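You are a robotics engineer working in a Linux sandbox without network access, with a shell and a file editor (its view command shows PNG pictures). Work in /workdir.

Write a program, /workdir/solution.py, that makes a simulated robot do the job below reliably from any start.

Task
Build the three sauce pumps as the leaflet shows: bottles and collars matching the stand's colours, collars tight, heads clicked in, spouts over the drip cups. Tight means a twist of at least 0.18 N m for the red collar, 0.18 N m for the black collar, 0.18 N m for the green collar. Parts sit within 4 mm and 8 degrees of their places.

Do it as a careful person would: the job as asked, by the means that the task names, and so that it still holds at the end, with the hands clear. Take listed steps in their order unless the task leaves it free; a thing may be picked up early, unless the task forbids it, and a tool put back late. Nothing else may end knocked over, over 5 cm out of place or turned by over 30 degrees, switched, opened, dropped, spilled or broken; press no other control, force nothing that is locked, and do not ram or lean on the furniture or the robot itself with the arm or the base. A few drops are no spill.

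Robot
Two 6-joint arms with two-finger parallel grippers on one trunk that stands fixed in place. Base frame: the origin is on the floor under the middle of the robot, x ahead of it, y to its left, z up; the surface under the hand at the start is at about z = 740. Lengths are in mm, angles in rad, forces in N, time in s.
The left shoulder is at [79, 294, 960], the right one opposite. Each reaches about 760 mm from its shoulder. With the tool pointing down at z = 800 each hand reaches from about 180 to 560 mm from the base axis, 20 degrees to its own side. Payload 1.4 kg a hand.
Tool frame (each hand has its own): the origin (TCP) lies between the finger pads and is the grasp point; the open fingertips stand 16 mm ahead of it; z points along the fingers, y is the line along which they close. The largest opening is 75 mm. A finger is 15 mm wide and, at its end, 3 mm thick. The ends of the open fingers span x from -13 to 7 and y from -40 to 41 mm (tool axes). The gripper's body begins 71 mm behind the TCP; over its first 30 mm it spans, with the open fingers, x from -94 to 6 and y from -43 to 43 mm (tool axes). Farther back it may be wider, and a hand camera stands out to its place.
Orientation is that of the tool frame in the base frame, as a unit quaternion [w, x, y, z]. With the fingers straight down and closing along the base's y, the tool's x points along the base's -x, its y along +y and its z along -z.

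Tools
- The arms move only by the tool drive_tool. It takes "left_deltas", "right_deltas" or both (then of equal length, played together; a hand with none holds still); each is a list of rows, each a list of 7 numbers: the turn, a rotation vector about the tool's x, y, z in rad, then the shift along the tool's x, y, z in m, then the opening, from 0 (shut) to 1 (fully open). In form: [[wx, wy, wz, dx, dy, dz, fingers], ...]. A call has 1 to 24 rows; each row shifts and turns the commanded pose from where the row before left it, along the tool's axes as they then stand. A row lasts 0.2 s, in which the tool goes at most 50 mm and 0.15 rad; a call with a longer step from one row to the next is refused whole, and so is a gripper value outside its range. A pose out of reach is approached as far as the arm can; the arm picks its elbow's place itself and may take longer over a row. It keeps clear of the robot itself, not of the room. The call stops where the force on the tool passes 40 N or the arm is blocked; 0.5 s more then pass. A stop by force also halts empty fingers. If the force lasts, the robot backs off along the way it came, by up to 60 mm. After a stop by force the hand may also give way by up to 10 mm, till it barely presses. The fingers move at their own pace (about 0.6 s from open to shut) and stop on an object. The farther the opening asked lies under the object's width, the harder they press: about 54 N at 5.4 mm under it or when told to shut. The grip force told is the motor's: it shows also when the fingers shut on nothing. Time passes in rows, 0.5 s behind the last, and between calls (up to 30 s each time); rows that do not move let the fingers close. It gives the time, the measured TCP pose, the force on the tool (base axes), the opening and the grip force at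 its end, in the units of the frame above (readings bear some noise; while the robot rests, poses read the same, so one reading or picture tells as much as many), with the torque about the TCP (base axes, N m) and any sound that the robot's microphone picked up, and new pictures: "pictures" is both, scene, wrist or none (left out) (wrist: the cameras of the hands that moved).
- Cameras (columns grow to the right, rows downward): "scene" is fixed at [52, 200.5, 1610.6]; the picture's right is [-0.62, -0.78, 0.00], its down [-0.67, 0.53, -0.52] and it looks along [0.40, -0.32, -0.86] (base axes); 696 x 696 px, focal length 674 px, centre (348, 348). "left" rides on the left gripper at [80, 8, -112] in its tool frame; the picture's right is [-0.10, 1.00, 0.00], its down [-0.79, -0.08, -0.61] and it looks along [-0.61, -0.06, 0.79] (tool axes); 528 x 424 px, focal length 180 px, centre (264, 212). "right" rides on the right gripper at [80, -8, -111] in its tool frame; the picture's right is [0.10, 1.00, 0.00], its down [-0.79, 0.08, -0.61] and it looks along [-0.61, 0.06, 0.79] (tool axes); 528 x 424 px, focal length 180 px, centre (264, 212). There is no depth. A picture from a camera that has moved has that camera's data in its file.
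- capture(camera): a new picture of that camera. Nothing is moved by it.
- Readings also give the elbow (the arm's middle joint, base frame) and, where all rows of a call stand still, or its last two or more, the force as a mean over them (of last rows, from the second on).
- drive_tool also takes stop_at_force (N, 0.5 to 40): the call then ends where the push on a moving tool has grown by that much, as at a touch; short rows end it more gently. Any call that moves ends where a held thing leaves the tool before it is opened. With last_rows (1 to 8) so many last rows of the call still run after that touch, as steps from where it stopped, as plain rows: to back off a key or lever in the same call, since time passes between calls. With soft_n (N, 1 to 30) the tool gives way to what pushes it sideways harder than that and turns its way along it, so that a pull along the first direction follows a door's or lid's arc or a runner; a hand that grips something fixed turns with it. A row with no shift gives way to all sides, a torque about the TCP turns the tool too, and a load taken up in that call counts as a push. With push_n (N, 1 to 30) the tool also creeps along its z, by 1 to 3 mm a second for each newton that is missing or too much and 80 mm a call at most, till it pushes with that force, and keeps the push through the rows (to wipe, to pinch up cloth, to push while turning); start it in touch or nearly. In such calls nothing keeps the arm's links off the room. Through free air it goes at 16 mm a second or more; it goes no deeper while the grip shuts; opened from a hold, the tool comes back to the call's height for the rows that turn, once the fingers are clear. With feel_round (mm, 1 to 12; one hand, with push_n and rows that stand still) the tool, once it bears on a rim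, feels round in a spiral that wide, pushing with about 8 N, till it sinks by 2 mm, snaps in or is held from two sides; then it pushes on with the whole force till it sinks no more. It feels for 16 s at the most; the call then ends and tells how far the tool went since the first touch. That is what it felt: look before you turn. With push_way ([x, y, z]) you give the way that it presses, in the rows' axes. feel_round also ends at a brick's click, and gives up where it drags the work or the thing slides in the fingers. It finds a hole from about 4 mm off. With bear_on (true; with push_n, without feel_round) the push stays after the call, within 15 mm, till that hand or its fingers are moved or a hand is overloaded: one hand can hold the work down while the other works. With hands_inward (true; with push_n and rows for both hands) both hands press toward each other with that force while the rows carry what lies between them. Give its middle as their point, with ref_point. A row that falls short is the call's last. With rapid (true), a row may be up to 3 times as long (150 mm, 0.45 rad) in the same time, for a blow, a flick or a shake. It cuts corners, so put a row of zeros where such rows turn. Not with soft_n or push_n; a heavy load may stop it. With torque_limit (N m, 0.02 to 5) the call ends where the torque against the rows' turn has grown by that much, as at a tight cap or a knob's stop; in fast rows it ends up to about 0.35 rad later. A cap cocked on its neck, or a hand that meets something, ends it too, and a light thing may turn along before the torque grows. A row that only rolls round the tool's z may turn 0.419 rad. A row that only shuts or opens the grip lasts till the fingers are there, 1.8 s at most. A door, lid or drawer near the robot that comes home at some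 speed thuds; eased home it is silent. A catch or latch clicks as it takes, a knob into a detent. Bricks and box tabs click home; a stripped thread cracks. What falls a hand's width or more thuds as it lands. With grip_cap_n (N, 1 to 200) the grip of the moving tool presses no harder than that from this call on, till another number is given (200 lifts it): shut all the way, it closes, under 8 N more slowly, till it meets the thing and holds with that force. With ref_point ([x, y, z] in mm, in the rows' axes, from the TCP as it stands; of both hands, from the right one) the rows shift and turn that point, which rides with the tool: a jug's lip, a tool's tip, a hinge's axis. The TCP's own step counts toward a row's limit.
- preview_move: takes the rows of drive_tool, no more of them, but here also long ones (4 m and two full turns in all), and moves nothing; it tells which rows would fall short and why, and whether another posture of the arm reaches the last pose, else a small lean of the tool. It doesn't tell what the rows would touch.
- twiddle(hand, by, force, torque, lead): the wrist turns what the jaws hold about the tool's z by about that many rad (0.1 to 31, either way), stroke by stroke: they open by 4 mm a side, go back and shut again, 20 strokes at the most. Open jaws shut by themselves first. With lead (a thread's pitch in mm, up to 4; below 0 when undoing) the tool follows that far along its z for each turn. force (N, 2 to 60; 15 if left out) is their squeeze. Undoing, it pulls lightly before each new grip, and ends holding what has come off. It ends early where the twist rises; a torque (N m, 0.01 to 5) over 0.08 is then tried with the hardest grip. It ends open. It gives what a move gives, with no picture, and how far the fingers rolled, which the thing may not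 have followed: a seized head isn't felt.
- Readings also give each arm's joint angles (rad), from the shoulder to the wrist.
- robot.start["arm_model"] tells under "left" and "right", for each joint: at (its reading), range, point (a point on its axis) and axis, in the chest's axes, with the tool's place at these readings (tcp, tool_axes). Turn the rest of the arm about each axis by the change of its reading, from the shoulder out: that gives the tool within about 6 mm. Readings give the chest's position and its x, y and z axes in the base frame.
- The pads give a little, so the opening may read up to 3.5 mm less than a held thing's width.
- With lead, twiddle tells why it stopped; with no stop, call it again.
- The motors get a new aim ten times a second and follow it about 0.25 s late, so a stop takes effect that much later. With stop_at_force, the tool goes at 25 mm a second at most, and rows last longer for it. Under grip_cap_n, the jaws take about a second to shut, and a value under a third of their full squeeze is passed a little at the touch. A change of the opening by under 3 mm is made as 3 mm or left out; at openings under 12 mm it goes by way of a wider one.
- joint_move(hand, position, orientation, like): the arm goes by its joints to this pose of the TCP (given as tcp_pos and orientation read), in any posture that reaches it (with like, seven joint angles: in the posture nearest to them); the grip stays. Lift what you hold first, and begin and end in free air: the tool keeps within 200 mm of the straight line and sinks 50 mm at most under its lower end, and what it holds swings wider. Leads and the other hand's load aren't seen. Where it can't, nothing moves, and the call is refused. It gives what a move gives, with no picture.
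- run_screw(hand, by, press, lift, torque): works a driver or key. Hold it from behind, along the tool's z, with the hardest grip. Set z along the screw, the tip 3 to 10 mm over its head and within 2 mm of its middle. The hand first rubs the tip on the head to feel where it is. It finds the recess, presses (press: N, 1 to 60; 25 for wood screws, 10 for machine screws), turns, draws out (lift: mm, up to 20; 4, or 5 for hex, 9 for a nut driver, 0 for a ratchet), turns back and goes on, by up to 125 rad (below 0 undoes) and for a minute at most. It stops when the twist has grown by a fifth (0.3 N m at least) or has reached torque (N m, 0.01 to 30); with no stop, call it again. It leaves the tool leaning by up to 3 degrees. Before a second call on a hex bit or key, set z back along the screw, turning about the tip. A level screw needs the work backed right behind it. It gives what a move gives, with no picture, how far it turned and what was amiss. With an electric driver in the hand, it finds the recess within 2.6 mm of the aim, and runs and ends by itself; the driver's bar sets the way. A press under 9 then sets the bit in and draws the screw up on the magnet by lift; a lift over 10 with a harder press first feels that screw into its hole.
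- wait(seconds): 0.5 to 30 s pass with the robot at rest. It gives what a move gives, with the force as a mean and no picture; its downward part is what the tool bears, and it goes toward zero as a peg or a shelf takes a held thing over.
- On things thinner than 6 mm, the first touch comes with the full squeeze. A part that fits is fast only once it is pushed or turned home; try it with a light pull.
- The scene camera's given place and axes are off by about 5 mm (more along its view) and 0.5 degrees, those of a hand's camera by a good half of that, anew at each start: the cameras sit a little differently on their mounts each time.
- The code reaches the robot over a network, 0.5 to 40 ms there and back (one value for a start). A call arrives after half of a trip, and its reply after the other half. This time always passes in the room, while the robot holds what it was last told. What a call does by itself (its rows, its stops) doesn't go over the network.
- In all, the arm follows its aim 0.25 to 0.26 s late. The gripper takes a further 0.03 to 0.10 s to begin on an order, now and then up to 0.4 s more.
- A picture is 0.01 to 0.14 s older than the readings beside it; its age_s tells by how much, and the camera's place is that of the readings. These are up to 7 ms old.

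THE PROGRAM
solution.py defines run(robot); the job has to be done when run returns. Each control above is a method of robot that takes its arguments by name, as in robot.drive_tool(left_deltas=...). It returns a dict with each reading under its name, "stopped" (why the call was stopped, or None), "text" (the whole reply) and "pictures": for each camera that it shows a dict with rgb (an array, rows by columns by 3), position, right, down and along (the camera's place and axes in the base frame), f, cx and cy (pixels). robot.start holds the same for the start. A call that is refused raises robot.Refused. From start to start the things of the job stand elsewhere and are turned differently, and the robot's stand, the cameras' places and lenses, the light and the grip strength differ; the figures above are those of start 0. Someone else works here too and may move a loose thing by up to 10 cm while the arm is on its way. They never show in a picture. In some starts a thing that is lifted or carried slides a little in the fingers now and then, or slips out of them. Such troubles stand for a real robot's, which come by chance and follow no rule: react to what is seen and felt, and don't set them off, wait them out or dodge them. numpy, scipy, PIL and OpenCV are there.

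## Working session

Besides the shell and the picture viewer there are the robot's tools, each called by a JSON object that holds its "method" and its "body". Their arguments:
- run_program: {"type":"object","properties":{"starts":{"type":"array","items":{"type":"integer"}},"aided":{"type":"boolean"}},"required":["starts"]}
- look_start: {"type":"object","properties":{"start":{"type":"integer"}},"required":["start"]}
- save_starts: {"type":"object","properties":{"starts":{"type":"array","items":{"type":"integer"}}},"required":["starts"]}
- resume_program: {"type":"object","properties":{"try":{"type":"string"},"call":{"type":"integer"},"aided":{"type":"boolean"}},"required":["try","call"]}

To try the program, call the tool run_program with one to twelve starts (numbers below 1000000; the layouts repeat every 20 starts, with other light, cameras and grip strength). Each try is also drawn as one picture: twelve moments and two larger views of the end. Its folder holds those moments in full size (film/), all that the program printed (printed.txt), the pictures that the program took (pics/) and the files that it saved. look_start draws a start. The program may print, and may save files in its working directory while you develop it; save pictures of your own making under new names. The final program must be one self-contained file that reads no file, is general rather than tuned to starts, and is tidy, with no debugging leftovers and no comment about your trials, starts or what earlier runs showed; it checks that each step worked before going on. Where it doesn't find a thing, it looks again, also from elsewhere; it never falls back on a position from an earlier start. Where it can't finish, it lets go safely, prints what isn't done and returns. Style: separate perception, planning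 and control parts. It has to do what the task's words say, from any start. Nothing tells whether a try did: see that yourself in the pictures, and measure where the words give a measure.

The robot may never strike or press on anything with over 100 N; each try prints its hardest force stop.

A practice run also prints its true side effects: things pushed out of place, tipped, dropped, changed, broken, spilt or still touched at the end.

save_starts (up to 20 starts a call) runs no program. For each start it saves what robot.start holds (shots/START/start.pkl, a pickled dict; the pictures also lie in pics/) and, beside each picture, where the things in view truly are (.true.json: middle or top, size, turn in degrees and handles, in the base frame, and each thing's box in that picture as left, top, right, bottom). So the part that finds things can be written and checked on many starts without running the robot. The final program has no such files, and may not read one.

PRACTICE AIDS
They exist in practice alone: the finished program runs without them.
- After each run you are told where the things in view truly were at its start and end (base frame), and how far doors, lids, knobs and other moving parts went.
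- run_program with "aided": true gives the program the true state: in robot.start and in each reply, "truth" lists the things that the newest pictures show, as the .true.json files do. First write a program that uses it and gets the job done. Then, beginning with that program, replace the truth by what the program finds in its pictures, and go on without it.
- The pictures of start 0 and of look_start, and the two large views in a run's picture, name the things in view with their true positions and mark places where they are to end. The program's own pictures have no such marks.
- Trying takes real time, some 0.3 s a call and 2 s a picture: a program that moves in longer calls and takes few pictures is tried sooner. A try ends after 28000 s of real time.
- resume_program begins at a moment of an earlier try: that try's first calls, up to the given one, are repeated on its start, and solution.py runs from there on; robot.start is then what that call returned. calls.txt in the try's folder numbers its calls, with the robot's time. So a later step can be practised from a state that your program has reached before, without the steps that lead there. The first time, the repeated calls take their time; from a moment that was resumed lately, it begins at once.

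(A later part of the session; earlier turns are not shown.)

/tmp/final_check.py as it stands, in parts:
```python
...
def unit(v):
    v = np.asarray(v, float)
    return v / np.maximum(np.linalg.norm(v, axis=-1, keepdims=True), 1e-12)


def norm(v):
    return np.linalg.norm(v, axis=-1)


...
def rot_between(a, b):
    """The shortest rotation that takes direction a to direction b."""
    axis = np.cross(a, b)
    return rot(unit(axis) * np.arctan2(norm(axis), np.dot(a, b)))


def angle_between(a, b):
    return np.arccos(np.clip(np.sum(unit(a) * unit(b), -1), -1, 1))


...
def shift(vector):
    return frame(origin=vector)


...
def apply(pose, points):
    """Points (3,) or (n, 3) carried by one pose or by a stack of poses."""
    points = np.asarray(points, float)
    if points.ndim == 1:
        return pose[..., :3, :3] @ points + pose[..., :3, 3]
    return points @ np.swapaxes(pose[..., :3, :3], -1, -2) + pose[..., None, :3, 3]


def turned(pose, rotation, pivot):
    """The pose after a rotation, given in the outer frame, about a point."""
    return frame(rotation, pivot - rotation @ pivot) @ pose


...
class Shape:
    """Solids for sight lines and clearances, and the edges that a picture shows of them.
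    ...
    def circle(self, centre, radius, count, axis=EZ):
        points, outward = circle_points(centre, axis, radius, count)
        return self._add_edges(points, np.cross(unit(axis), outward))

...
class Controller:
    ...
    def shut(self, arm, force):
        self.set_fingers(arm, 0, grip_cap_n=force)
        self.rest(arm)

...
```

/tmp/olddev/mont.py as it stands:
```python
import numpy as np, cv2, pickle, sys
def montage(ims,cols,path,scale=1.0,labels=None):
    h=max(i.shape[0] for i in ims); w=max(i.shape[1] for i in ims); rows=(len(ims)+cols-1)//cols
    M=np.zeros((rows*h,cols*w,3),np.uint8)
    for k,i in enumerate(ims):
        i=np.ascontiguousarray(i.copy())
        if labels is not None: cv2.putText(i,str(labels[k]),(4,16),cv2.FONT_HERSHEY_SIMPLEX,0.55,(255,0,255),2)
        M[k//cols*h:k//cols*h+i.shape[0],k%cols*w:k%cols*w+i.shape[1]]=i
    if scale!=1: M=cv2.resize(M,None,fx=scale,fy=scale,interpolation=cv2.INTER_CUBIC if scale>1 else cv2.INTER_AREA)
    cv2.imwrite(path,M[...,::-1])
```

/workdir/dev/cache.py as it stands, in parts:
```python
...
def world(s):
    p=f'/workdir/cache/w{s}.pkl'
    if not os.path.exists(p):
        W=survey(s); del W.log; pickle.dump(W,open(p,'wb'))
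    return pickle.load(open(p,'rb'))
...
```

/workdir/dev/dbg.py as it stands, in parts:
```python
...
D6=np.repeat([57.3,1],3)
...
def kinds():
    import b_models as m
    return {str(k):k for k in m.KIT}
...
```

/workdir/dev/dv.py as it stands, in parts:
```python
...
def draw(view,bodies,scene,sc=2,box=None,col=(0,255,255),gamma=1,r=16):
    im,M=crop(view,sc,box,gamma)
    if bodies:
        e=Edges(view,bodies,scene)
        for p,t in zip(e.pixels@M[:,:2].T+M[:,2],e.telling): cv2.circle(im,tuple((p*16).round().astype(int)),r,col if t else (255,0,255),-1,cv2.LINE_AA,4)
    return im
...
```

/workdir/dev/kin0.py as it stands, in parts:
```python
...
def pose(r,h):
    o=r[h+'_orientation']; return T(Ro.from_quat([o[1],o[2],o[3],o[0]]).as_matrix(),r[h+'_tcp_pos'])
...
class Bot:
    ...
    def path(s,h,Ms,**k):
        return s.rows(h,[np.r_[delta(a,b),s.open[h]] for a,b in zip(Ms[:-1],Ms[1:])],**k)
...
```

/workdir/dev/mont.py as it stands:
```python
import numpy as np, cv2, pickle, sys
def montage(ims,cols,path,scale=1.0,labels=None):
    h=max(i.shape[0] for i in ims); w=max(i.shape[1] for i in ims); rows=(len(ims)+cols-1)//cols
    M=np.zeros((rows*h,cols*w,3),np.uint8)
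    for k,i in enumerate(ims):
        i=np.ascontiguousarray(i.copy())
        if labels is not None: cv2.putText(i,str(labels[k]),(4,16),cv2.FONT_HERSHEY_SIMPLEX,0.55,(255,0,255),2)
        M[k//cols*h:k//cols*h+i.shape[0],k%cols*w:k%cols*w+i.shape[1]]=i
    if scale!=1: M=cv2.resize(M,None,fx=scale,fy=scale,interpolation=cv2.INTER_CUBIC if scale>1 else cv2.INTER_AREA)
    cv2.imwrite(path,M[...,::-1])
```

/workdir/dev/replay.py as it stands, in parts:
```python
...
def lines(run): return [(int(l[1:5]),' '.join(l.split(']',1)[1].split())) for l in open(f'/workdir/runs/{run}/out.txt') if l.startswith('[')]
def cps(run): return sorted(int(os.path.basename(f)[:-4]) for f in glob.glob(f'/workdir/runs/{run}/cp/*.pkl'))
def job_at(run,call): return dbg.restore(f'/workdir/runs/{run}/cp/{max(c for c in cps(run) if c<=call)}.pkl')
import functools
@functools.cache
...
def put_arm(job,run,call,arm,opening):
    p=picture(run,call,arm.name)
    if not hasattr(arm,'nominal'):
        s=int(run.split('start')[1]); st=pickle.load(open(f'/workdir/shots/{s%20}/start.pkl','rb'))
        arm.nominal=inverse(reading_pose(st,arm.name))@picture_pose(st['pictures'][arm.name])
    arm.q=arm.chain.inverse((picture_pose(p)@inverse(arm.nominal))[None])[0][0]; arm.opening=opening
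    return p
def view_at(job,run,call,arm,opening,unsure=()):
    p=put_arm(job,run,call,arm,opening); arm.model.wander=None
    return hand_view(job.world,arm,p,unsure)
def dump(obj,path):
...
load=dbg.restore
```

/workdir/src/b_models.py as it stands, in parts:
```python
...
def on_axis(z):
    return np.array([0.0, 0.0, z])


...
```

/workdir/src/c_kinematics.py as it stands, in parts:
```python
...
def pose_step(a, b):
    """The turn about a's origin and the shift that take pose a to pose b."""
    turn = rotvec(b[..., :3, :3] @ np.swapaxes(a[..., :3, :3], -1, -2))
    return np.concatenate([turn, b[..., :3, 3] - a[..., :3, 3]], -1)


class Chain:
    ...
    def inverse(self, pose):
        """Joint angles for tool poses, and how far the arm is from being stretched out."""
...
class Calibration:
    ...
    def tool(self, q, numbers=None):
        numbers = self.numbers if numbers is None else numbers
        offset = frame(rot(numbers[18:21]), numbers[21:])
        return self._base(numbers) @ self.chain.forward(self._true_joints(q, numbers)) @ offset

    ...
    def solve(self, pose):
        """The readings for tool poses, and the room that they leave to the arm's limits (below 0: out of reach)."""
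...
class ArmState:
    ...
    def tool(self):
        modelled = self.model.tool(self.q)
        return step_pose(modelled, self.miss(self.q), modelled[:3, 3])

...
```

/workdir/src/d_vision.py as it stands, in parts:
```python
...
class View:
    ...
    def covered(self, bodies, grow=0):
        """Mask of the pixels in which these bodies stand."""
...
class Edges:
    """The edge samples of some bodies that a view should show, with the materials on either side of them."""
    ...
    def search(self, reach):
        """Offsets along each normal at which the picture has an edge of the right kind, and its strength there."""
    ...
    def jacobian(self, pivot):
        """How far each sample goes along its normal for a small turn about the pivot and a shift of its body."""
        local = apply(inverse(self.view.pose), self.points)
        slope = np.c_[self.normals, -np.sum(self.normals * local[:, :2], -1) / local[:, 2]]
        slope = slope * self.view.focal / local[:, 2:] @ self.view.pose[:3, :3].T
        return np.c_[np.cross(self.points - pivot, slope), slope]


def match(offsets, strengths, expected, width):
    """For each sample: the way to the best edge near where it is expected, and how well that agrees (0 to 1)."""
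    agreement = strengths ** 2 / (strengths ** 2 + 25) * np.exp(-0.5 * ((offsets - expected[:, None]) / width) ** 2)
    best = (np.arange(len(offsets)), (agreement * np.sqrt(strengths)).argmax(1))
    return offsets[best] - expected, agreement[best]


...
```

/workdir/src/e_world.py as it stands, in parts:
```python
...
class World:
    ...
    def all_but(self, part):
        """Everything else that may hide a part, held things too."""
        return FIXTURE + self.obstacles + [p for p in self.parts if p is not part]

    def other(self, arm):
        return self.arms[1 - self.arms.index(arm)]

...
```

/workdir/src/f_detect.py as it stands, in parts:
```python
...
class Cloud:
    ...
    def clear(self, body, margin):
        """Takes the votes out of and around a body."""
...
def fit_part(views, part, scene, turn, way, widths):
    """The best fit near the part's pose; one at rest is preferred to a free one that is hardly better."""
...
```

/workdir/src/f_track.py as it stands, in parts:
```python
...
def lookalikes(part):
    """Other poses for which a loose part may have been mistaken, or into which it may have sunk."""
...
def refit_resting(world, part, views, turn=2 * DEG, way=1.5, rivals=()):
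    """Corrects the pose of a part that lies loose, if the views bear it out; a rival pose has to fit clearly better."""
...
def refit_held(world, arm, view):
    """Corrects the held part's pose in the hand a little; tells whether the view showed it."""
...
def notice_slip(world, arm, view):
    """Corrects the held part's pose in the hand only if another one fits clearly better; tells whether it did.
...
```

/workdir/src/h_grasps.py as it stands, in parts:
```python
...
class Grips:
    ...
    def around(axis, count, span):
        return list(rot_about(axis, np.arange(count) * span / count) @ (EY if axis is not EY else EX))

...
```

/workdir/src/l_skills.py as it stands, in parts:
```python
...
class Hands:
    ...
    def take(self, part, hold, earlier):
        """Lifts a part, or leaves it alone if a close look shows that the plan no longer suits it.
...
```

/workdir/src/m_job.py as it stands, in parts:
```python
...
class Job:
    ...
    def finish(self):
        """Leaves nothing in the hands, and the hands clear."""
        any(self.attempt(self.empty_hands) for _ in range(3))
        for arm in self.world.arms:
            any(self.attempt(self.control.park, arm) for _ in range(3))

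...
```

```bash
cd /workdir && cat > dev/calib_get.py <<'E'
"close views of resting parts just before they were taken -> cache/close.pkl"
from replay import *
out=[]
for r in sorted(glob.glob('/workdir/runs/04[67]*')):
    run=os.path.basename(r); L=lines(run); C=cps(run)
    for i,(c,t) in enumerate(L):
        if not(t.startswith('TASK') and t.endswith('place')) or c not in C: continue
        T=L[i+1:i+14]
        if not T[0][1].startswith('PLAN take'): continue
        m=re.search(r'\[(.*?)\] \S+ (\w)\(.*?w(\d+)',T[0][1])
        if not m: continue
        mid=np.array(m.group(1).split(),float); c1=[k for k,s in T if s.startswith('truth')]; c2=[k for k,s in T if s.startswith('at grip')]
        if not c1 or not c2 or any(s.startswith(('SETBACK','PLAN')) for k,s in T[1:] if k<c2[0]): continue
        job=job_at(run,c); w=job.world; part=min(w.parts,key=lambda p:norm(p.middle-mid)); arm=w.arms[m.group(2)=='r']
        if norm(part.middle-mid)>1: continue
        w.other(arm).q=HOME
        try: views=[view_at(job,run,k,arm,int(m.group(3))+12,[part]) for k in (c1[0],c2[0])]
        except Exception as e: print('skip',run,c,repr(e)[:50]); continue
        if not all(v.located for v in views): continue
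        scene=[b for b in w.all_but(part) if b in FIXTURE or norm(b.middle-part.middle)<150 and isinstance(b,Part)]
        fit=fit_part(views,part,scene,4*DEG,2.5,(3,1.5,1,.7)); part.pose=fit.pose
        if fit.support>0.35: out.append((run,c2[0],part,views,[b for b in scene if b not in FIXTURE],fit.support))
    print(run,len(out),flush=True)
dump(out,'/workdir/cache/close.pkl')
E
cd dev && time python calib_get.py | tail -4; ls -la ../cache/close.pkl
```

```text
047_start153 375
047_start154 392
047_start155 410
047_start157 428
-rw-r--r-- 1 agent agent 465561542 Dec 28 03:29 ../cache/close.pkl
real	1m39.924s
user	1m35.597s
sys	0m3.832s
```

```bash
cd /workdir && cat > dev/calib.py <<'E'
"signed residuals (mm, outward / along z) of each group of model edges on close views"
import sys; sys.path[:0]=['/workdir/src','/workdir/dev']
import numpy as np, a_geometry as g
orig=g.Shape._add_edges
def tagged(s,points,*a,**k):
    s.groups=getattr(s,'groups',[]); s.groups+=[max(s.groups,default=-1)+1]*len(points); return orig(s,points,*a,**k)
g.Shape._add_edges=tagged
from replay import *
import collections
data=load('/workdir/cache/close.pkl'); R=collections.defaultdict(list); S=collections.defaultdict(list)
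want=sys.argv[1:]
for run,c,part,views,others,sup in data:
    name=part.kind.name
    if want and name.split()[-1] not in want: continue
    scene=FIXTURE+others
    fit=fit_part(views,part,scene,2*DEG,1.5,(2,1,.7)); part.pose=fit.pose; S[name].append(fit.support)
    E0=part.shape.edges; rod=E0[:,6]>0; ids=np.r_[np.flatnonzero(~rod),np.flatnonzero(rod),np.flatnonzero(rod)]; G=np.array(part.shape.groups)
    for v in views:
        e=Edges(v,[part],scene+[part])
        if not len(e): continue
        miss,ag=match(*e.search(4),np.zeros(len(e)),1.5); J=e.jacobian(np.zeros(3))[:,3:]@part.pose[:3,:3]
        loc=apply(inverse(part.pose),e.points); k=ids[e.index]
        rad=np.where(rod[k,None],unit(loc-E0[k,:3]),unit(loc*(1,1,0)))
        if name=='bottle':
            flat=~rod[k]&(np.abs(E0[k,2]-104)>1); rad[flat]=np.round(unit(np.cross(E0[k[flat],3:6],EZ))); rad[flat]*=np.sign(np.sum(rad[flat]*loc[flat],1))[:,None]
        for i in range(len(e)):
            row=E0[k[i]]; first=E0[G==G[k[i]]]
            key=(name,'rod' if rod[k[i]] else 'edge',round(first[:,2].mean(),1),round(first[:,6].mean() if rod[k[i]] else norm(first[:,:2]).mean(),1),bool(e.telling[i]))
            R[key].append((J[i]@rad[i],J[i][2],miss[i],ag[i]))
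for n,s in S.items(): print(n,len(s),np.percentile(s,[10,50,90]))
for key in sorted(R):
    a=np.array(R[key]); w=a[:,3]; x=np.zeros(2)
    if len(a)<60: continue
    for _ in range(5):
        ww=w/(1+((a[:,2]-a[:,:2]@x)/0.6)**2); x=np.linalg.solve(a[:,:2].T@(a[:,:2]*ww[:,None])+np.diag([1,1e6 if key[1]=='rod' else 3]),a[:,:2].T@(ww*a[:,2]))
    print(key,len(a),'agree %.2f'%w.mean(),'dr %.2f dz %.2f'%tuple(x),'rms px %.2f'%np.sqrt(np.average((a[:,2]-a[:,:2]@x)**2,weights=w+1e-9)))
E
cd dev && time python calib.py
```

```text
drip cup 76 [0.64 0.86 0.96]
bottle 62 [0.49 0.66 0.8 ]
tube 65 [0.5  0.66 0.82]
collar 70 [0.55 0.76 0.93]
spring 73 [0.59 0.74 0.9 ]
head 82 [0.58 0.73 0.8 ]
('bottle', 'edge', np.float64(0.0), np.float64(30.4), True) 1137 agree 0.43 dr -0.08 dz 0.23 rms px 0.73
('bottle', 'edge', np.float64(80.0), np.float64(30.4), False) 1155 agree 0.13 dr 0.08 dz 0.11 rms px 1.16
('bottle', 'edge', np.float64(80.0), np.float64(30.4), True) 1048 agree 0.77 dr -0.45 dz 0.12 rms px 0.47
('bottle', 'edge', np.float64(104.0), np.float64(10.8), False) 254 agree 0.53 dr 0.63 dz 0.02 rms px 0.75
('bottle', 'edge', np.float64(104.0), np.float64(10.8), True) 1154 agree 0.68 dr 0.41 dz -0.11 rms px 0.69
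('bottle', 'edge', np.float64(104.0), np.float64(16.2), False) 655 agree 0.39 dr 0.14 dz 0.13 rms px 0.70
('bottle', 'edge', np.float64(104.0), np.float64(16.2), True) 1698 agree 0.74 dr -0.03 dz -0.00 rms px 0.52
('bottle', 'rod', np.float64(40.5), np.float64(4.0), False) 443 agree 0.08 dr 0.03 dz 0.00 rms px 0.59
('bottle', 'rod', np.float64(40.5), np.float64(4.0), True) 2622 agree 0.83 dr 0.08 dz 0.00 rms px 0.34
('bottle', 'rod', np.float64(95.5), np.float64(16.2), False) 186 agree 0.32 dr 0.02 dz 0.00 rms px 0.48
('bottle', 'rod', np.float64(95.5), np.float64(16.2), True) 889 agree 0.72 dr -0.04 dz -0.00 rms px 0.45
('collar', 'edge', np.float64(0.0), np.float64(17.5), True) 179 agree 0.47 dr 0.45 dz 0.30 rms px 0.53
('collar', 'edge', np.float64(0.7), np.float64(20.2), True) 1589 agree 0.77 dr -0.04 dz -0.23 rms px 0.48
('collar', 'edge', np.float64(15.3), np.float64(20.2), False) 1223 agree 0.16 dr -0.15 dz 0.77 rms px 1.01
('collar', 'edge', np.float64(15.3), np.float64(20.2), True) 3727 agree 0.86 dr 0.01 dz 0.03 rms px 0.35
('collar', 'edge', np.float64(16.0), np.float64(11.0), False) 1347 agree 0.38 dr -0.19 dz -0.13 rms px 0.42
('collar', 'edge', np.float64(16.0), np.float64(11.0), True) 2358 agree 0.72 dr -0.02 dz -0.02 rms px 0.34
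('collar', 'rod', np.float64(8.0), np.float64(20.5), True) 496 agree 0.78 dr -0.07 dz 0.00 rms px 0.34
('drip cup', 'edge', np.float64(0.0), np.float64(17.6), True) 564 agree 0.53 dr 0.68 dz 0.40 rms px 0.94
('drip cup', 'edge', np.float64(20.0), np.float64(22.3), False) 472 agree 0.55 dr -0.40 dz -0.24 rms px 0.40
('drip cup', 'edge', np.float64(20.0), np.float64(22.3), True) 4907 agree 0.92 dr -0.01 dz -0.01 rms px 0.30
('drip cup', 'rod', np.float64(10.0), np.float64(20.0), True) 417 agree 0.75 dr 0.07 dz -0.00 rms px 0.75
('head', 'edge', np.float64(0.2), np.float64(4.3), False) 189 agree 0.34 dr -0.22 dz -0.46 rms px 0.73
('head', 'edge', np.float64(0.2), np.float64(4.3), True) 627 agree 0.79 dr -0.03 dz 0.10 rms px 0.50
('head', 'edge', np.float64(23.4), np.float64(67.1), False) 138 agree 0.43 dr 0.07 dz -0.40 rms px 0.47
('head', 'edge', np.float64(23.4), np.float64(67.1), True) 680 agree 0.72 dr 0.15 dz 0.10 rms px 0.59
('head', 'edge', np.float64(27.0), np.float64(13.4), False) 870 agree 0.17 dr -1.10 dz -0.79 rms px 1.17
('head', 'edge', np.float64(27.0), np.float64(13.4), True) 1361 agree 0.67 dr -0.56 dz -0.13 rms px 0.64
('head', 'edge', np.float64(44.5), np.float64(13.0), False) 1341 agree 0.31 dr -0.36 dz 0.25 rms px 0.97
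('head', 'edge', np.float64(44.5), np.float64(13.0), True) 1271 agree 0.77 dr -0.62 dz 0.11 rms px 0.49
('head', 'rod', np.float64(13.5), np.float64(4.8), False) 224 agree 0.33 dr 0.16 dz -0.00 rms px 0.46
('head', 'rod', np.float64(13.5), np.float64(4.8), True) 1562 agree 0.84 dr 0.19 dz 0.00 rms px 0.34
('head', 'rod', np.float64(28.0), np.float64(4.1), True) 682 agree 0.74 dr -0.04 dz 0.00 rms px 0.61
('head', 'rod', np.float64(35.8), np.float64(14.0), False) 238 agree 0.23 dr -0.06 dz -0.00 rms px 0.61
('head', 'rod', np.float64(35.8), np.float64(14.0), True) 1056 agree 0.68 dr -0.00 dz 0.00 rms px 0.55
('head', 'rod', np.float64(37.1), np.float64(4.1), False) 133 agree 0.47 dr -0.02 dz -0.00 rms px 0.46
('head', 'rod', np.float64(37.1), np.float64(4.1), True) 3716 agree 0.84 dr 0.03 dz 0.00 rms px 0.36
('spring', 'edge', np.float64(0.4), np.float64(6.8), False) 321 agree 0.00 dr 0.00 dz -0.01 rms px 0.36
('spring', 'edge', np.float64(0.4), np.float64(6.8), True) 1590 agree 0.83 dr 0.02 dz 0.25 rms px 0.53
('spring', 'edge', np.float64(35.6), np.float64(6.8), False) 366 agree 0.00 dr 0.12 dz 0.01 rms px 0.96
('spring', 'edge', np.float64(35.6), np.float64(6.8), True) 1845 agree 0.84 dr 0.04 dz -0.33 rms px 0.47
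('spring', 'rod', np.float64(18.0), np.float64(6.8), True) 1210 agree 0.78 dr -0.14 dz 0.00 rms px 0.55
('tube', 'edge', np.float64(0.0), np.float64(3.7), True) 406 agree 0.73 dr -0.03 dz -0.04 rms px 0.52
('tube', 'edge', np.float64(93.0), np.float64(16.1), False) 430 agree 0.37 dr -0.56 dz 0.09 rms px 0.91
('tube', 'edge', np.float64(93.0), np.float64(16.1), True) 1136 agree 0.63 dr 0.13 dz 0.13 rms px 0.57
('tube', 'edge', np.float64(95.0), np.float64(16.1), False) 425 agree 0.45 dr -0.32 dz 0.08 rms px 0.74
('tube', 'edge', np.float64(95.0), np.float64(16.1), True) 641 agree 0.62 dr 0.21 dz 0.10 rms px 0.57
('tube', 'edge', np.float64(119.4), np.float64(7.5), True) 1310 agree 0.83 dr 0.03 dz -0.34 rms px 0.51
('tube', 'edge', np.float64(119.4), np.float64(10.4), False) 989 agree 0.48 dr -0.02 dz 0.34 rms px 0.79
('tube', 'edge', np.float64(119.4), np.float64(10.4), True) 1549 agree 0.72 dr 0.14 dz -0.09 rms px 0.48
('tube', 'rod', np.float64(29.0), np.float64(4.0), True) 2503 agree 0.77 dr 0.04 dz 0.00 rms px 0.40
('tube', 'rod', np.float64(62.5), np.float64(7.2), True) 382 agree 0.71 dr -0.20 dz 0.00 rms px 0.43
('tube', 'rod', np.float64(80.0), np.float64(10.4), False) 237 agree 0.40 dr 0.19 dz 0.00 rms px 0.40
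('tube', 'rod', np.float64(80.0), np.float64(10.4), True) 837 agree 0.77 dr 0.19 dz -0.00 rms px 0.30
('tube', 'rod', np.float64(107.2), np.float64(10.4), False) 436 agree 0.46 dr 0.13 dz -0.00 rms px 0.47
('tube', 'rod', np.float64(107.2), np.float64(10.4), True) 697 agree 0.70 dr 0.19 dz 0.00 rms px 0.40
real	0m18.972s
user	0m18.497s
sys	0m0.464s
```

```bash
cd /workdir && cat > /tmp/cup.py <<'E'
import sys; sys.path[:0]=['/workdir/src','/workdir/dev']
from replay import *
data=[d for d in load('/workdir/cache/close.pkl') if d[2].kind is CUP]
dump(data,'/workdir/cache/close_cups.pkl')
ims=[]
for run,c,part,views,others,sup in data:
    v=views[1]; el=np.degrees(angle_between(part.pose[:3,2],v.eye-part.middle))
    if 35<el<140: ims.append((el,draw(v,[part],FIXTURE+others+[part],sc=6,box=around(v,part.middle,44),gamma=.75,r=18)))
ims.sort(key=lambda x:x[0]); print([round(x[0]) for x in ims]); k=np.linspace(0,len(ims)-1,9).astype(int)
montage([ims[i][1] for i in k],3,'/workdir/pics/m.png')
E
python /tmp/cup.py
```

```text
[35, 43, 43, 43, 43, 43, 43, 43, 43, 44, 44, 45, 51, 52, 61, 63, 69, 72, 78]
```

View /workdir/pics/m.png

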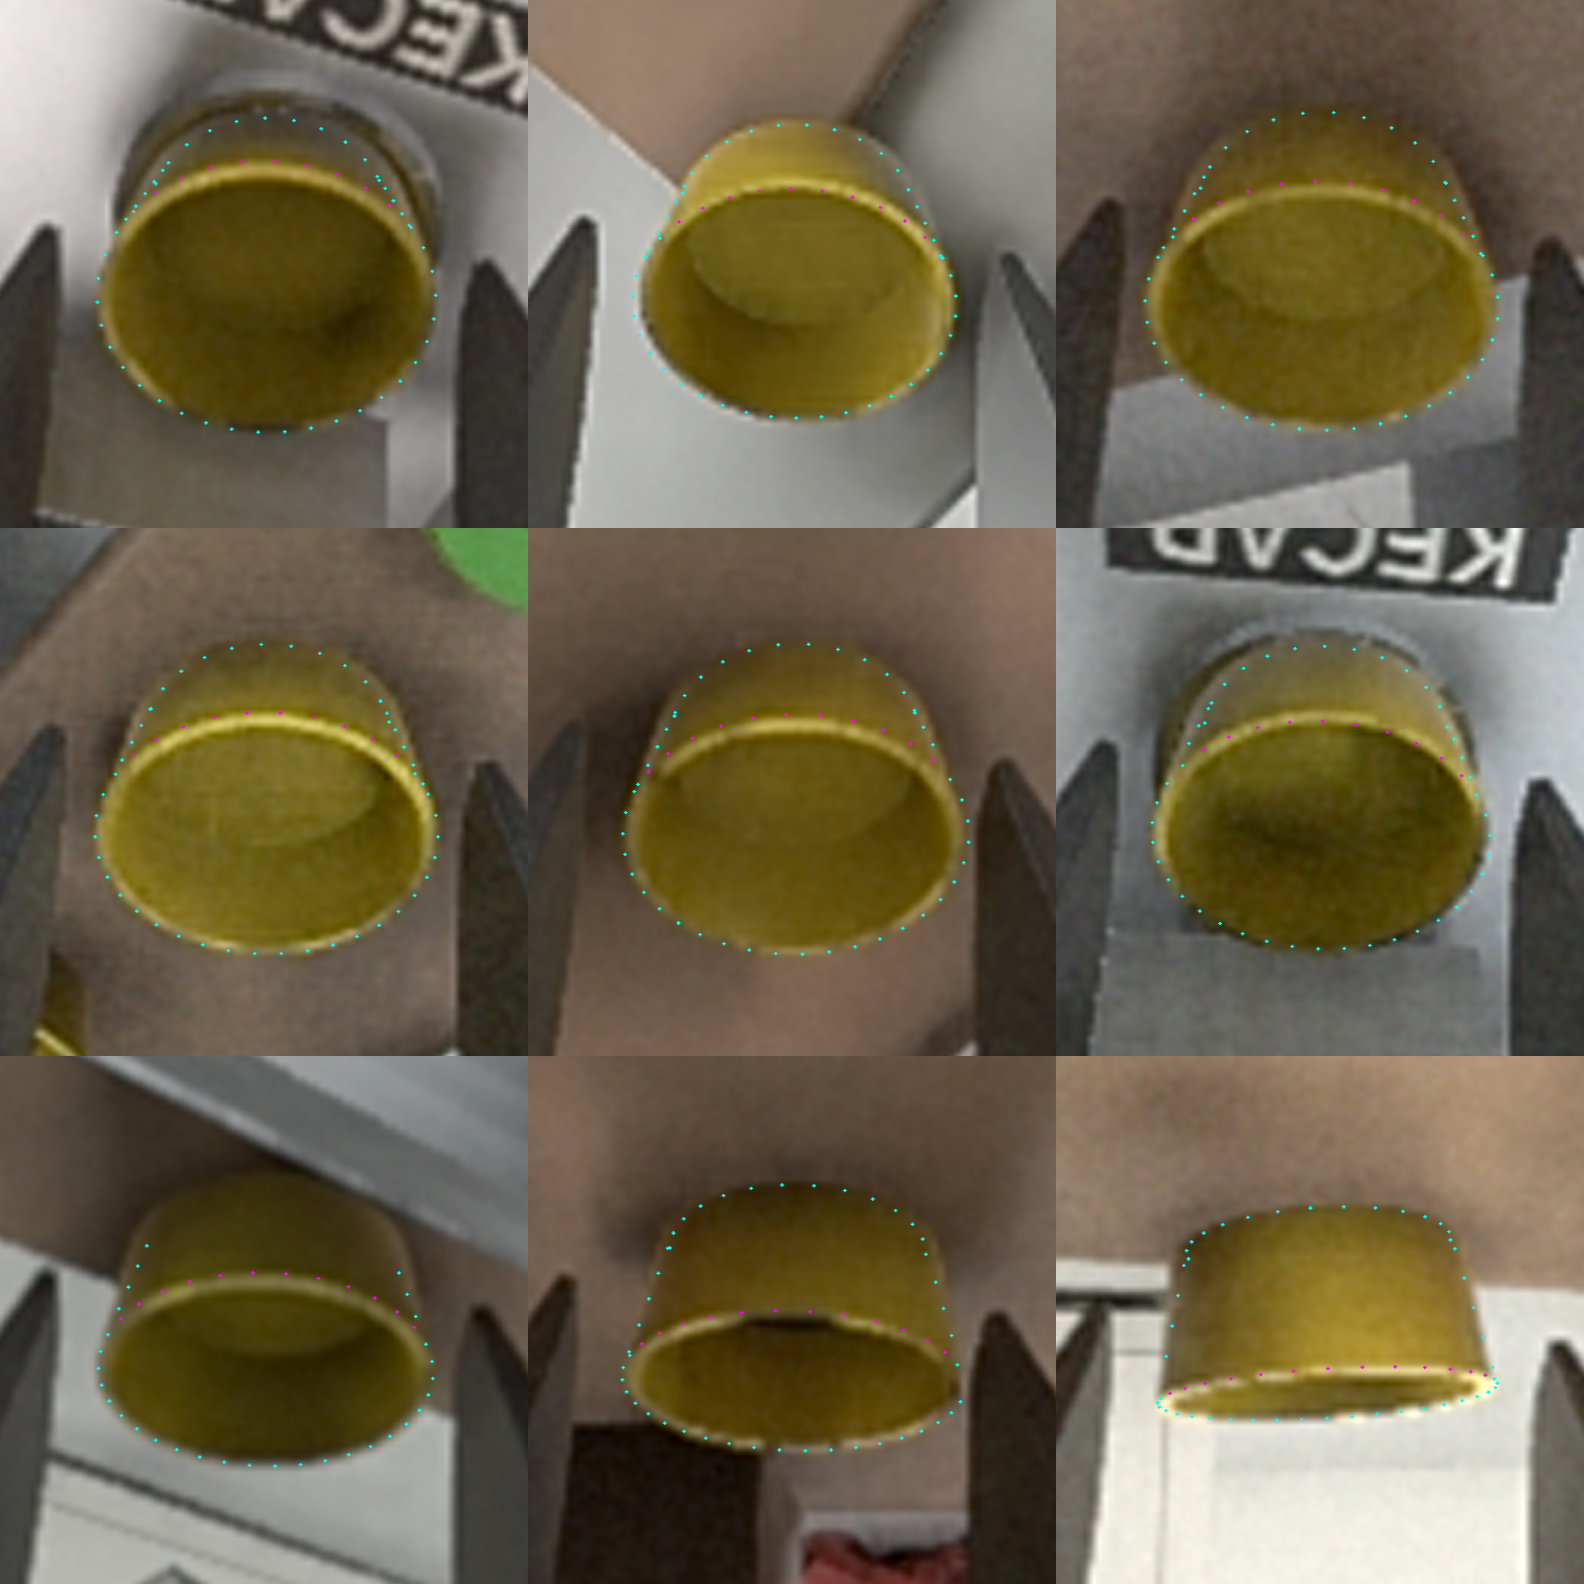

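```bash
cd /workdir && rm cache/close.pkl && cat > dev/slip_replay.py <<'E'
"replays take + in-hand checks: slip_replay.py kinds(comma) run-patterns..."
from replay import *
import f_track,collections
want=sys.argv[1].split(','); log=[]; f_track.P=lambda *a:log.append(a); N=collections.Counter(); F=collections.Counter(); S=collections.defaultdict(list)
for r in sorted(sum((glob.glob(f'/workdir/runs/{p}*') for p in sys.argv[2:]),[])):
    run=os.path.basename(r); L=lines(run); C=cps(run)
    for i,(c,t) in enumerate(L):
        if not(t.startswith('TASK') and t.endswith('place')) or c not in C or not any(k in t for k in want): continue
        T=L[i+1:i+40]
        m=re.search(r'PLAN take.*?\[(.*?)\] \S+ (\w)\(.*?w(\d+)',T[0][1])
        if not m: continue
        mid=np.array(m.group(1).split(),float); first=lambda p:next(((k,s) for k,s in T if s.startswith(p)),(9999,''))
        c1,c2,(c3,shut)=first('truth')[0],first('at grip')[0],first('shut')
        if max(c1,c2,c3)==9999 or any(s.startswith(('SETBACK','PLAN')) for k,s in T[1:] if k<=c3): continue
        slips=[k for k,s in T if s.startswith('slip?')][:2]
        if len(slips)<2 or any(s.startswith(('SETBACK','TASK')) for k,s in T if k<slips[-1]): continue
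        job=job_at(run,c); w=job.world; part=min(w.parts,key=lambda p:norm(p.middle-mid)); arm=w.arms[m.group(2)=='r']
        if norm(part.middle-mid)>1: continue
        w.other(arm).q=HOME; op=float(shut.split()[1])
        try:
            refit_resting(w,part,[view_at(job,run,c1,arm,int(m.group(3))+12,[part])],4*DEG,2.5,lookalikes(part))
            refit_resting(w,part,[view_at(job,run,c2,arm,int(m.group(3))+12,[part])])
            put_arm(job,run,c3+1,arm,op); ih=inverse(arm.tool)@part.pose
            a=ih[:3,2]; s=np.clip(-(ih[:3,3]-(-1,0,6))@a,2,part.shape.corners[:,2].max()-2); site=on_axis(s)
            if abs(a[1])<0.15: ih=turned(ih,rot_between(a,unit(a*(1,0,1))),apply(ih,site))
            arm.held,arm.site,arm.in_hand=part,site,shift(-apply(ih,site)[1]*EY)@ih
            def look(k):
                v=view_at(job,run,k,arm,op); part.pose=arm.tool@arm.in_hand; return v
            refit_held(w,arm,look(c3+1)); N[part.kind.name]+=1
            for k in slips:
                v=look(k); before=arm.in_hand; log.clear(); slid=notice_slip(w,arm,v); S[part.kind.name].append(log[0][2])
                if slid:
                    F[part.kind.name]+=1; print(run,k,part.kind,np.round(log[0][1:],2),pose_step(before@shift(site),arm.in_hand@shift(site))*D6,'was flagged' if glob.glob(f'{r}/dbg/{k:04d}*slipped*') else '',flush=True)
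        except (KeyError,AssertionError) as e: pass
for k in N: print(k,N[k],'flagged',F[k],'firm',np.percentile(S[k],[5,25,50,75]))
E
cd dev && time python slip_replay.py cup,spring 044 045 046 047
```

```text
Traceback (most recent call last):
  File "/workdir/dev/slip_replay.py", line 21, in <module>
    refit_resting(w,part,[view_at(job,run,c1,arm,int(m.group(3))+12,[part])],4*DEG,2.5,lookalikes(part))
                          ~~~~~~~^^^^^^^^^^^^^^^^^^^^^^^^^^^^^^^^^^^^^^^^^^
  File "/workdir/dev/replay.py", line 30, in view_at
    return hand_view(job.world,arm,p,unsure)
  File "/workdir/src/e_world.py", line 97, in hand_view
    arm.clarity += 0.15 * (fit.support - arm.clarity)
    ^^^^^^^^^^^
AttributeError: 'ArmState' object has no attribute 'clarity'

real	0m0.682s
user	0m0.947s
sys	0m0.059s
```

```bash
cd /workdir/dev && sed -i 's/^import functools/ArmState.clarity=0.7\nimport functools/' replay.py && time python slip_replay.py cup,spring 044 045 046 047
```

```text
044_start65 704 spring [15.    0.24 18.    0.6   7.3 ] [-0.19 11.16 -0.02 -0.07  0.22  2.2 ] 
044_start72 159 drip cup [32.    0.18 31.    0.65  7.99] [ 1.68  0.56 -1.76 -6.35  0.04 -3.9 ] was flagged
044_start76 101 drip cup [29.    0.36 30.    0.66  5.48] [ -0.22 -10.41   0.01   0.53   0.81   2.19] was flagged
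044_start76 144 drip cup [31.    0.37 29.    0.6   4.74] [-0.24 -9.2   0.02  0.17 -0.19  2.5 ] was flagged
044_start79 101 drip cup [30.    0.34 33.    0.6   5.3 ] [  0.13 -10.17  -0.01   0.5   -0.45   2.06] was flagged
045_start93 856 spring [14.    0.42 17.    0.81  1.44] [-0.32 -2.41 -0.2  -0.17  0.13 -0.12] 
045_start95 115 drip cup [30.    0.39 30.    0.68  5.34] [ 0.08 -9.64 -0.01  0.15 -0.14  3.29] was flagged
045_start95 194 drip cup [22.    0.49 25.    0.86  3.02] [-0.05  5.44 -0.01 -1.13 -0.14 -0.8 ] was flagged
046_start136 117 drip cup [28.    0.37 30.    0.62  7.29] [  0.29 -12.92  -0.03   0.69  -0.93   3.47] was flagged
046_start138 296 drip cup [29.    0.33 29.    0.58  1.54] [-0.4  -2.67  0.21  0.34  1.19  0.36] was flagged
047_start142 187 drip cup [22.    0.45 33.    0.8   3.49] [-0.36  6.51 -0.1  -0.15  0.18  1.86] was flagged
047_start144 906 spring [11.    0.19 21.    0.59  8.33] [-0.78 15.8  -0.09 -0.76  0.57 -0.55] 
047_start146 166 drip cup [27.    0.04 27.    0.61  4.52] [-0.2   2.66  0.18 -2.88  0.01 -1.98] was flagged
047_start150 918 spring [13.    0.19 17.    0.69  1.82] [-0.59  0.31 -0.34  0.56  0.35  2.16] 
047_start153 98 drip cup [28.    0.18 27.    0.64  3.05] [-0.76 -0.42  0.13 -1.96  1.17 -1.44] was flagged
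drip cup 153 flagged 11 firm [0.36 0.55 0.69 0.81]
spring 138 flagged 4 firm [0.19 0.42 0.61 0.77]
head 6 flagged 0 firm [0.51 0.57 0.6  0.69]
real	2m19.:00s
user	2m17.459s
sys	0m1.826s
```

```bash
cd /workdir && dev/e <<'E'
sub('b_models','''rod(on_axis(0), on_axis(CUP_HEIGHT), 17.6, CUP_RADIUS, 5)
    return shape.circle(on_axis(CUP_HEIGHT), CUP_RADIUS, 36).circle(on_axis(0), 17.6, 28).finish()''','''rod(on_axis(0), on_axis(CUP_HEIGHT), 19, CUP_RADIUS, 5)
    return shape.circle(on_axis(CUP_HEIGHT), CUP_RADIUS, 36).circle(on_axis(1), 19.1, 28).finish()''')
sub('b_models','shape.circle(on_axis(STEM_HEIGHT), 13.4, 24).circle(on_axis(HEAD_HEIGHT), 13, 24)','shape.circle(on_axis(STEM_HEIGHT), 13, 24).circle(on_axis(HEAD_HEIGHT), 12.6, 24)')
sub('f_track','''    """The held part's pose, if it may have swung between the pads and slid across the line of sight."""
    part, tool = arm.held, arm.tool[:3, :3]
''','''    """The held part's pose, if it may have swung between the pads and slid across the line of sight.

    The tubes in the pumps are left out of the view, since a mouth looks much like the end of a held part.
    """
    part, tool, view = arm.held, arm.tool[:3, :3], copy.copy(view)
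    view.near_hand = view.near_hand | view.covered([p for p in world.parts if p.kind is TUBE and p.station], 2)
''')
E
cd dev && time python slip_replay.py cup,spring 044 045 046 047
```

```text
044_start60 155 drip cup [23.    0.34 33.    0.57  1.87] [-0.21  3.79 -0.06 -0.04 -0.63  0.2 ] 
044_start72 159 drip cup [20.    0.28 18.    0.62  7.88] [ 1.65  0.33 -1.7  -6.46 -0.5  -3.93] was flagged
045_start95 194 drip cup [24.    0.51 31.    0.83  2.75] [-0.14  3.93 -0.05 -1.35 -0.08 -0.95] was flagged
047_start142 187 drip cup [23.    0.46 30.    0.74  2.18] [-0.14  4.09 -0.04 -0.11  0.06  1.01] was flagged
047_start146 166 drip cup [16.    0.01 16.    0.37  4.05] [-0.01  2.52  0.01 -2.52 -0.71 -1.69] was flagged
047_start153 98 drip cup [30.    0.19 28.    0.78  3.25] [-0.74 -1.06  0.1  -2.16  0.71 -1.54] was flagged
drip cup 153 flagged 6 firm [0.47 0.66 0.76 0.82]
spring 138 flagged 0 firm [0.   0.36 0.68 0.82]
head 6 flagged 0 firm [0.45 0.58 0.63 0.7 ]
real	2m57.179s
user	2m49.937s
sys	0m2.636s
```

```bash
cd /workdir && cat dev/pecks.py; python dev/pecks.py spring 044 045 046 047 | tail -60
```

```text
import sys,glob,re,os
sys.path.insert(0,'/workdir/dev')
import numpy as np
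def lines(run): return [(int(l[1:5]),' '.join(l.split(']',1)[1].split())) for l in open(f'/workdir/runs/{run}/out.txt') if l.startswith('[')]
name=sys.argv[1]
vec=lambda s:np.array([float(x) for x in re.search(r'\[([^\]]*)\]',s).group(1).split()])
tot=[]
for run in sorted(os.path.basename(r) for p in sys.argv[2:] for r in glob.glob(f'/workdir/runs/{p}_start*')):
    task=None;seq=[]
    def flush(ok):
        global seq
        if seq:
            tot.append((len(seq),ok))
            if len(seq)>1 or not ok: print(run[:3],run[9:],c0,'OK' if ok else 'FAIL',f'hv={hv:.1f}',' '.join(seq))
        seq=[]
    for c,l in lines(run):
        if l.startswith('TASK'): task=l.split()[1:]; seq=[]; hv=np.nan
        if not task or task[0]!=name: continue
        if l.startswith('steer'): st=l.split()[-2:]
        if l.startswith('ENTERED'):
            if not seq: c0=c
            f=vec(l); seq.append(f'({f[0]:.1f},{f[1]:.1f})s{st[1][1:]}')
        if l.startswith('on rim at'):
            o=vec(l); seq[-1]+=f'>({o[0]:.1f},{o[1]:.1f},z{o[2]:.1f})'
        if l.startswith('depth says'): hv=-float(l.split()[-1])/(o[2] or 1e-9)
        if l.startswith('DOWN'): flush(True)
        if 'does not go in' in l: flush(False)
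print(len(tot),'first',sum(n==1 and ok for n,ok in tot),'ok',sum(ok for n,ok in tot),'hist',np.bincount([n for n,ok in tot if ok]))
044 61 660 OK hv=0.2 (-0.2,-1.2)s.76>(0.9,-4.1,z-1.2) (0.4,2.6)s.8>(1.7,0.0,z-0.7) (-0.6,1.2)s.86
044 68 858 OK hv=0.1 (-0.4,-0.0)s.77>(-0.3,-1.7,z-0.9) (-0.1,0.9)s.83
044 68 897 FAIL hv=1.9 (-0.6,-0.3)s.59>(-0.7,1.6,z-1.0) (-1.0,-0.3)s.65>(-1.6,1.4,z-0.5) (0.2,-1.0)s.64>(1.1,-0.3,z-0.5) (-1.3,-0.6)s.66>(-0.4,0.9,z-1.3) (-1.0,-1.4)s.67>(-0.7,0.7,z-1.4) (-0.2,-1.3)s.66>(-0.2,0.1,z-1.3)
044 69 754 OK hv=0.1 (-1.1,-0.4)s.7>(0.3,0.0,z-0.5) (-1.1,0.6)s.82
044 71 919 OK hv=0.2 (0.2,-0.0)s.63>(-2.6,-3.8,z-0.5) (1.5,2.4)s.55>(-1.8,-2.7,z-0.8) (2.8,3.0)s.55>(0.1,-1.1,z-0.4) (1.9,4.1)s.61
044 76 707 OK hv=0.1 (1.1,-0.1)s.74>(0.6,5.1,z-2.7) (1.0,-4.4)s.62>(0.6,-2.9,z-2.4) (0.2,-2.0)s.7>(0.1,-0.0,z-2.7) (0.7,-1.1)s.7>(0.5,-0.6,z-2.8) (0.2,-0.9)s.69
044 76 781 OK hv=1.0 (-1.3,-0.0)s.59>(-1.1,0.2,z0.4) (-0.5,-0.3)s.56>(-0.1,-0.3,z-0.8) (0.0,0.5)s.61>(1.1,0.2,z0.2) (-0.8,-2.3)s.54>(-0.6,-1.8,z-0.2) (1.0,1.4)s.61
044 77 743 FAIL hv=0.1 (-0.3,0.1)s.77>(0.0,-1.6,z-1.3) (-1.5,0.8)s.81>(-0.7,-0.6,z-0.8) (-1.7,0.9)s.83>(-1.7,-0.3,z-0.7) (-0.8,0.3)s.82>(-0.8,-1.0,z-1.1) (-0.0,1.2)s.83>(0.0,-0.3,z-0.8) (-0.6,1.8)s.8>(-1.2,0.8,z-0.4)
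044 78 923 OK hv=0.1 (0.1,0.4)s.73>(-0.2,2.7,z-2.9) (-0.0,-0.6)s.67
045 86 836 OK hv=0.1 (0.2,0.3)s.76>(-0.5,-3.3,z-1.4) (-0.1,1.4)s.79
045 90 715 OK hv=0.2 (0.1,0.1)s.85>(-0.2,-1.4,z-1.6) (0.7,0.6)s.81
045 92 696 OK hv=0.2 (0.4,-0.8)s.74>(-0.3,1.0,z-0.2) (-0.3,-1.5)s.46>(-0.7,-6.1,z0.3) (-0.4,0.5)s.56>(0.2,0.6,z-0.2) (0.3,0.1)s.56>(-0.3,-3.9,z-0.1) (0.9,1.1)s.65
045 95 724 OK hv=0.1 (0.1,0.0)s.82>(-0.9,-0.5,z-1.0) (0.6,-0.2)s.89>(-0.2,-1.3,z-0.8) (1.0,1.0)s.95
045 95 778 OK hv=0.2 (-0.0,0.4)s.75>(-0.6,-1.3,z1.8) (0.5,1.0)s.69
045 97 777 OK hv=0.2 (-0.2,-0.1)s.84>(-1.1,-1.8,z-1.2) (1.7,-0.1)s.77
046 120 866 OK hv=2.0 (0.3,0.3)s.71>(-0.7,5.4,z-2.3) (-0.3,-2.5)s.69>(-1.1,2.8,z-1.4) (0.3,-3.1)s.7>(-0.1,0.7,z-0.5) (0.4,-2.4)s.68
046 121 693 OK hv=0.2 (-0.4,-0.7)s.67>(0.1,-2.8,z-1.3) (-0.7,0.7)s.66
046 121 737 OK hv=0.1 (-0.0,-0.2)s.76>(-1.3,-1.4,z0.6) (0.9,0.3)s.8
046 125 825 FAIL hv=0.2 (0.3,-0.1)s.8>(0.1,-1.4,z-1.0) (0.2,0.5)s.8>(-0.8,0.2,z-1.2) (1.1,0.3)s.81>(0.7,-0.8,z-0.7) (0.8,1.0)s.87>(0.8,-0.1,z-0.7) (0.1,0.9)s.79>(-0.5,-0.1,z-0.9) (-0.3,1.2)s.83>(-0.2,0.1,z-0.7)
046 131 826 OK hv=0.0 (-1.4,0.5)s.54>(-1.9,-2.8,z0.0) (1.0,1.0)s.64
046 136 765 FAIL hv=1.3 (0.1,-0.2)s.69>(0.3,0.4,z-1.0) (-0.5,0.8)s.66>(-0.2,2.1,z-1.8) (1.4,0.3)s.67>(0.8,0.2,z-1.9) (-0.1,0.5)s.66>(-0.3,0.8,z-2.0) (-0.8,-1.2)s.69>(0.2,-0.9,z-1.6) (-0.4,1.0)s.67>(-0.9,1.1,z-2.0)
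046 136 854 FAIL hv=0.2 (0.4,1.8)s.6>(-0.1,-2.3,z1.5) (0.5,2.9)s.69>(-0.3,-1.0,z1.7) (0.6,2.4)s.59>(-0.3,-1.4,z1.7) (0.9,3.4)s.62>(0.2,-0.3,z1.9) (0.8,3.6)s.53>(0.2,-0.2,z1.6) (0.4,4.7)s.62>(-0.5,0.7,z2.3)
046 136 941 FAIL hv=0.2 (-0.8,1.0)s.73>(0.7,-0.1,z-0.3) (-0.9,0.9)s.68>(-0.8,0.4,z-0.3) (-0.9,0.9)s.65>(-0.1,-0.5,z0.0) (-0.1,1.4)s.68>(0.2,0.7,z-0.3) (-0.9,1.1)s.57>(-1.0,-0.0,z-0.1) (-0.5,-0.2)s.61>(-0.1,-2.6,z0.5)
046 136 1063 FAIL hv=1.0 (0.0,0.1)s.6>(0.3,-0.5,z-0.9) (-0.2,1.3)s.64>(0.1,1.2,z-1.4) (-0.3,0.5)s.63>(0.1,-0.4,z-1.1) (0.2,0.3)s.62>(0.3,0.1,z-1.4) (-0.8,1.6)s.62>(-0.6,1.7,z-1.8) (-0.7,1.1)s.64>(0.2,0.4,z-1.8)
046 138 881 FAIL hv=1.4 (-0.6,-0.5)s.64>(-1.5,1.0,z-1.4) (-0.1,0.5)s.68>(0.8,0.2,z-1.4) (-0.2,1.3)s.69>(0.3,1.0,z-1.5) (-0.5,1.4)s.67>(0.2,1.7,z-1.8) (-0.6,-1.1)s.65>(-1.3,0.2,z-0.9) (-0.7,-0.6)s.65>(-0.7,0.2,z-2.1)
047 140 862 OK hv=10.0 (0.1,-0.2)s.37>(-1.8,6.3,z-1.4) (-0.1,-3.6)s.4>(-1.0,0.4,z0.5) (0.7,-3.9)s.4>(-0.7,0.1,z0.5) (0.6,-5.2)s.44>(-0.4,-0.8,z0.4) (0.9,-3.5)s.41>(0.1,2.0,z0.3) (0.4,-2.9)s.38
047 143 970 FAIL hv=3.2 (0.6,-0.2)s.6>(0.2,3.1,z-1.1) (0.5,-0.1)s.59>(0.8,2.1,z-0.9) (0.2,-1.5)s.61>(0.3,1.2,z-1.3) (0.1,-2.5)s.61>(-0.3,-0.0,z-0.9) (0.7,-0.7)s.6>(0.7,2.3,z-1.1) (-0.6,-1.4)s.62>(0.0,1.0,z-1.2)
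047 143 1062 FAIL hv=1.1 (0.0,0.1)s.63>(-0.0,0.1,z-2.3) (0.1,1.2)s.6>(0.0,2.0,z-2.7) (-0.8,1.3)s.58>(-0.6,1.2,z-2.7) (0.7,1.0)s.59>(0.7,0.7,z-2.3) (0.6,2.1)s.63>(0.1,2.4,z-2.8) (0.1,2.0)s.63>(0.1,2.1,z-2.6)
047 144 803 OK hv=0.1 (0.8,0.2)s.8>(0.1,0.3,z-0.6) (0.6,-0.5)s.79>(-0.2,0.9,z-0.6) (1.3,-1.7)s.82>(0.4,0.1,z-0.4) (0.5,-1.9)s.82>(-0.3,0.2,z-0.6) (0.1,-2.1)s.82>(0.1,-1.1,z-0.9) (-1.2,-1.0)s.81
047 144 915 FAIL hv=0.2 (0.1,-0.3)s.7>(-0.8,-1.1,z-0.8) (0.2,1.1)s.72>(-0.4,0.1,z-0.8) (1.5,0.1)s.69>(0.7,-0.4,z-1.7) (0.6,0.3)s.68>(-0.3,-0.1,z-1.2) (1.3,1.4)s.71>(0.5,0.9,z-1.4) (-0.1,1.6)s.8>(0.4,0.2,z-1.2)
047 153 699 OK hv=0.0 (0.1,0.1)s.85>(-1.1,-1.5,z-0.1) (1.0,1.7)s.93
047 153 779 FAIL hv=0.1 (-1.0,0.4)s.82>(-1.3,-1.6,z-3.8) (-0.4,2.1)s.83>(-1.2,-0.0,z-4.2) (0.6,1.8)s.78>(0.4,0.5,z-4.3) (0.1,1.6)s.82>(-0.4,0.4,z-3.5) (0.2,0.5)s.82>(0.1,-0.7,z-4.4) (0.1,2.3)s.83>(-0.6,1.4,z-4.4)
047 155 685 FAIL hv=0.2 (0.4,0.5)s.63>(0.6,-3.2,z1.1) (0.1,1.6)s.67>(0.6,-0.8,z0.6) (-0.8,3.2)s.67>(-0.5,-0.9,z0.5) (0.2,1.9)s.73>(-0.2,-1.4,z0.7) (0.0,2.8)s.68>(0.2,-0.5,z0.6) (-0.3,3.1)s.76>(0.1,1.5,z-0.3)
047 157 725 OK hv=0.2 (-0.1,0.1)s.82>(-2.7,-1.4,z-0.4) (1.5,0.9)s.74
047 157 770 OK hv=0.1 (-0.2,0.1)s.75>(0.3,-1.9,z0.4) (-0.4,1.4)s.84>(-0.0,-0.7,z0.2) (-1.4,2.0)s.79>(-1.4,0.6,z0.3) (-1.2,1.5)s.78>(-1.1,0.1,z0.5) (-0.1,1.9)s.83
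047 157 875 OK hv=0.5 (0.2,-0.0)s.58>(0.5,0.3,z-2.4) (-0.2,1.2)s.58
154 first 118 ok 141 hist [  0 118  13   2   2   4   2]
```

```bash
cd /workdir && cat > /tmp/sp.py <<'E'
import glob,re,os,collections
import numpy as np
rows=[]
for r in sorted(glob.glob('/workdir/runs/04[4-7]*')):
    L=[(int(l[1:5]),' '.join(l.split(']',1)[1].split())) for l in open(r+'/out.txt') if l.startswith('[')]
    task=None;n=0
    for i,(c,t) in enumerate(L):
        if t.startswith('TASK'): task=t.split()[1]; n=0; tl=[]
        if task!='spring': continue
        if t.startswith('PLAN leave'): gt=int(re.search(r'tilt(\d+)',t).group(1)); gz=float(re.search(r'\w\(-?\d+,-?\d+,(-?\d+)',t).group(1))
        if t.startswith('PLAN take'): z0=float(re.search(r'\[(.*?)\]',t).group(1).split()[2]); t0=int(re.search(r'tilt(\d+)',t).group(1))
        if t.startswith('ENTERED'):
            n+=1; m=re.search(r'tilt (\d+) .* age (\d+)',t)
            if m and int(m.group(2))<8: tl.append(min(int(m.group(1)),180-int(m.group(1))))
        if t.startswith('DOWN') or 'does not go in' in t: rows.append((n,t.startswith('DOWN'),gt,z0,t0,tl[:1],os.path.basename(r),c)); n=0
for lo,hi in ((0,15),(15,28),(28,50),(50,75),(75,100)):
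    a=[x for x in rows if lo<=x[2]<hi]; print(lo,hi,len(a),'first',sum(x[0]==1 and x[1] for x in a),'fail',sum(not x[1] for x in a))
for t in range(0,9):
    a=[x for x in rows if x[5]==[t]]; print('tilt',t,len(a),'first',sum(x[0]==1 and x[1] for x in a),'fail',sum(not x[1] for x in a))
for x in rows:
    if not x[1] or x[0]>3: print(x)
E
python /tmp/sp.py
```

```text
Traceback (most recent call last):
  File "/tmp/sp.py", line 11, in <module>
    if t.startswith('PLAN take'): z0=float(re.search(r'\[(.*?)\]',t).group(1).split()[2]); t0=int(re.search(r'tilt(\d+)',t).group(1))
                                                                                                  ^^^^^^^^^^^^^^^^^^^^^^^^^^^^^^^
AttributeError: 'NoneType' object has no attribute 'group'
```

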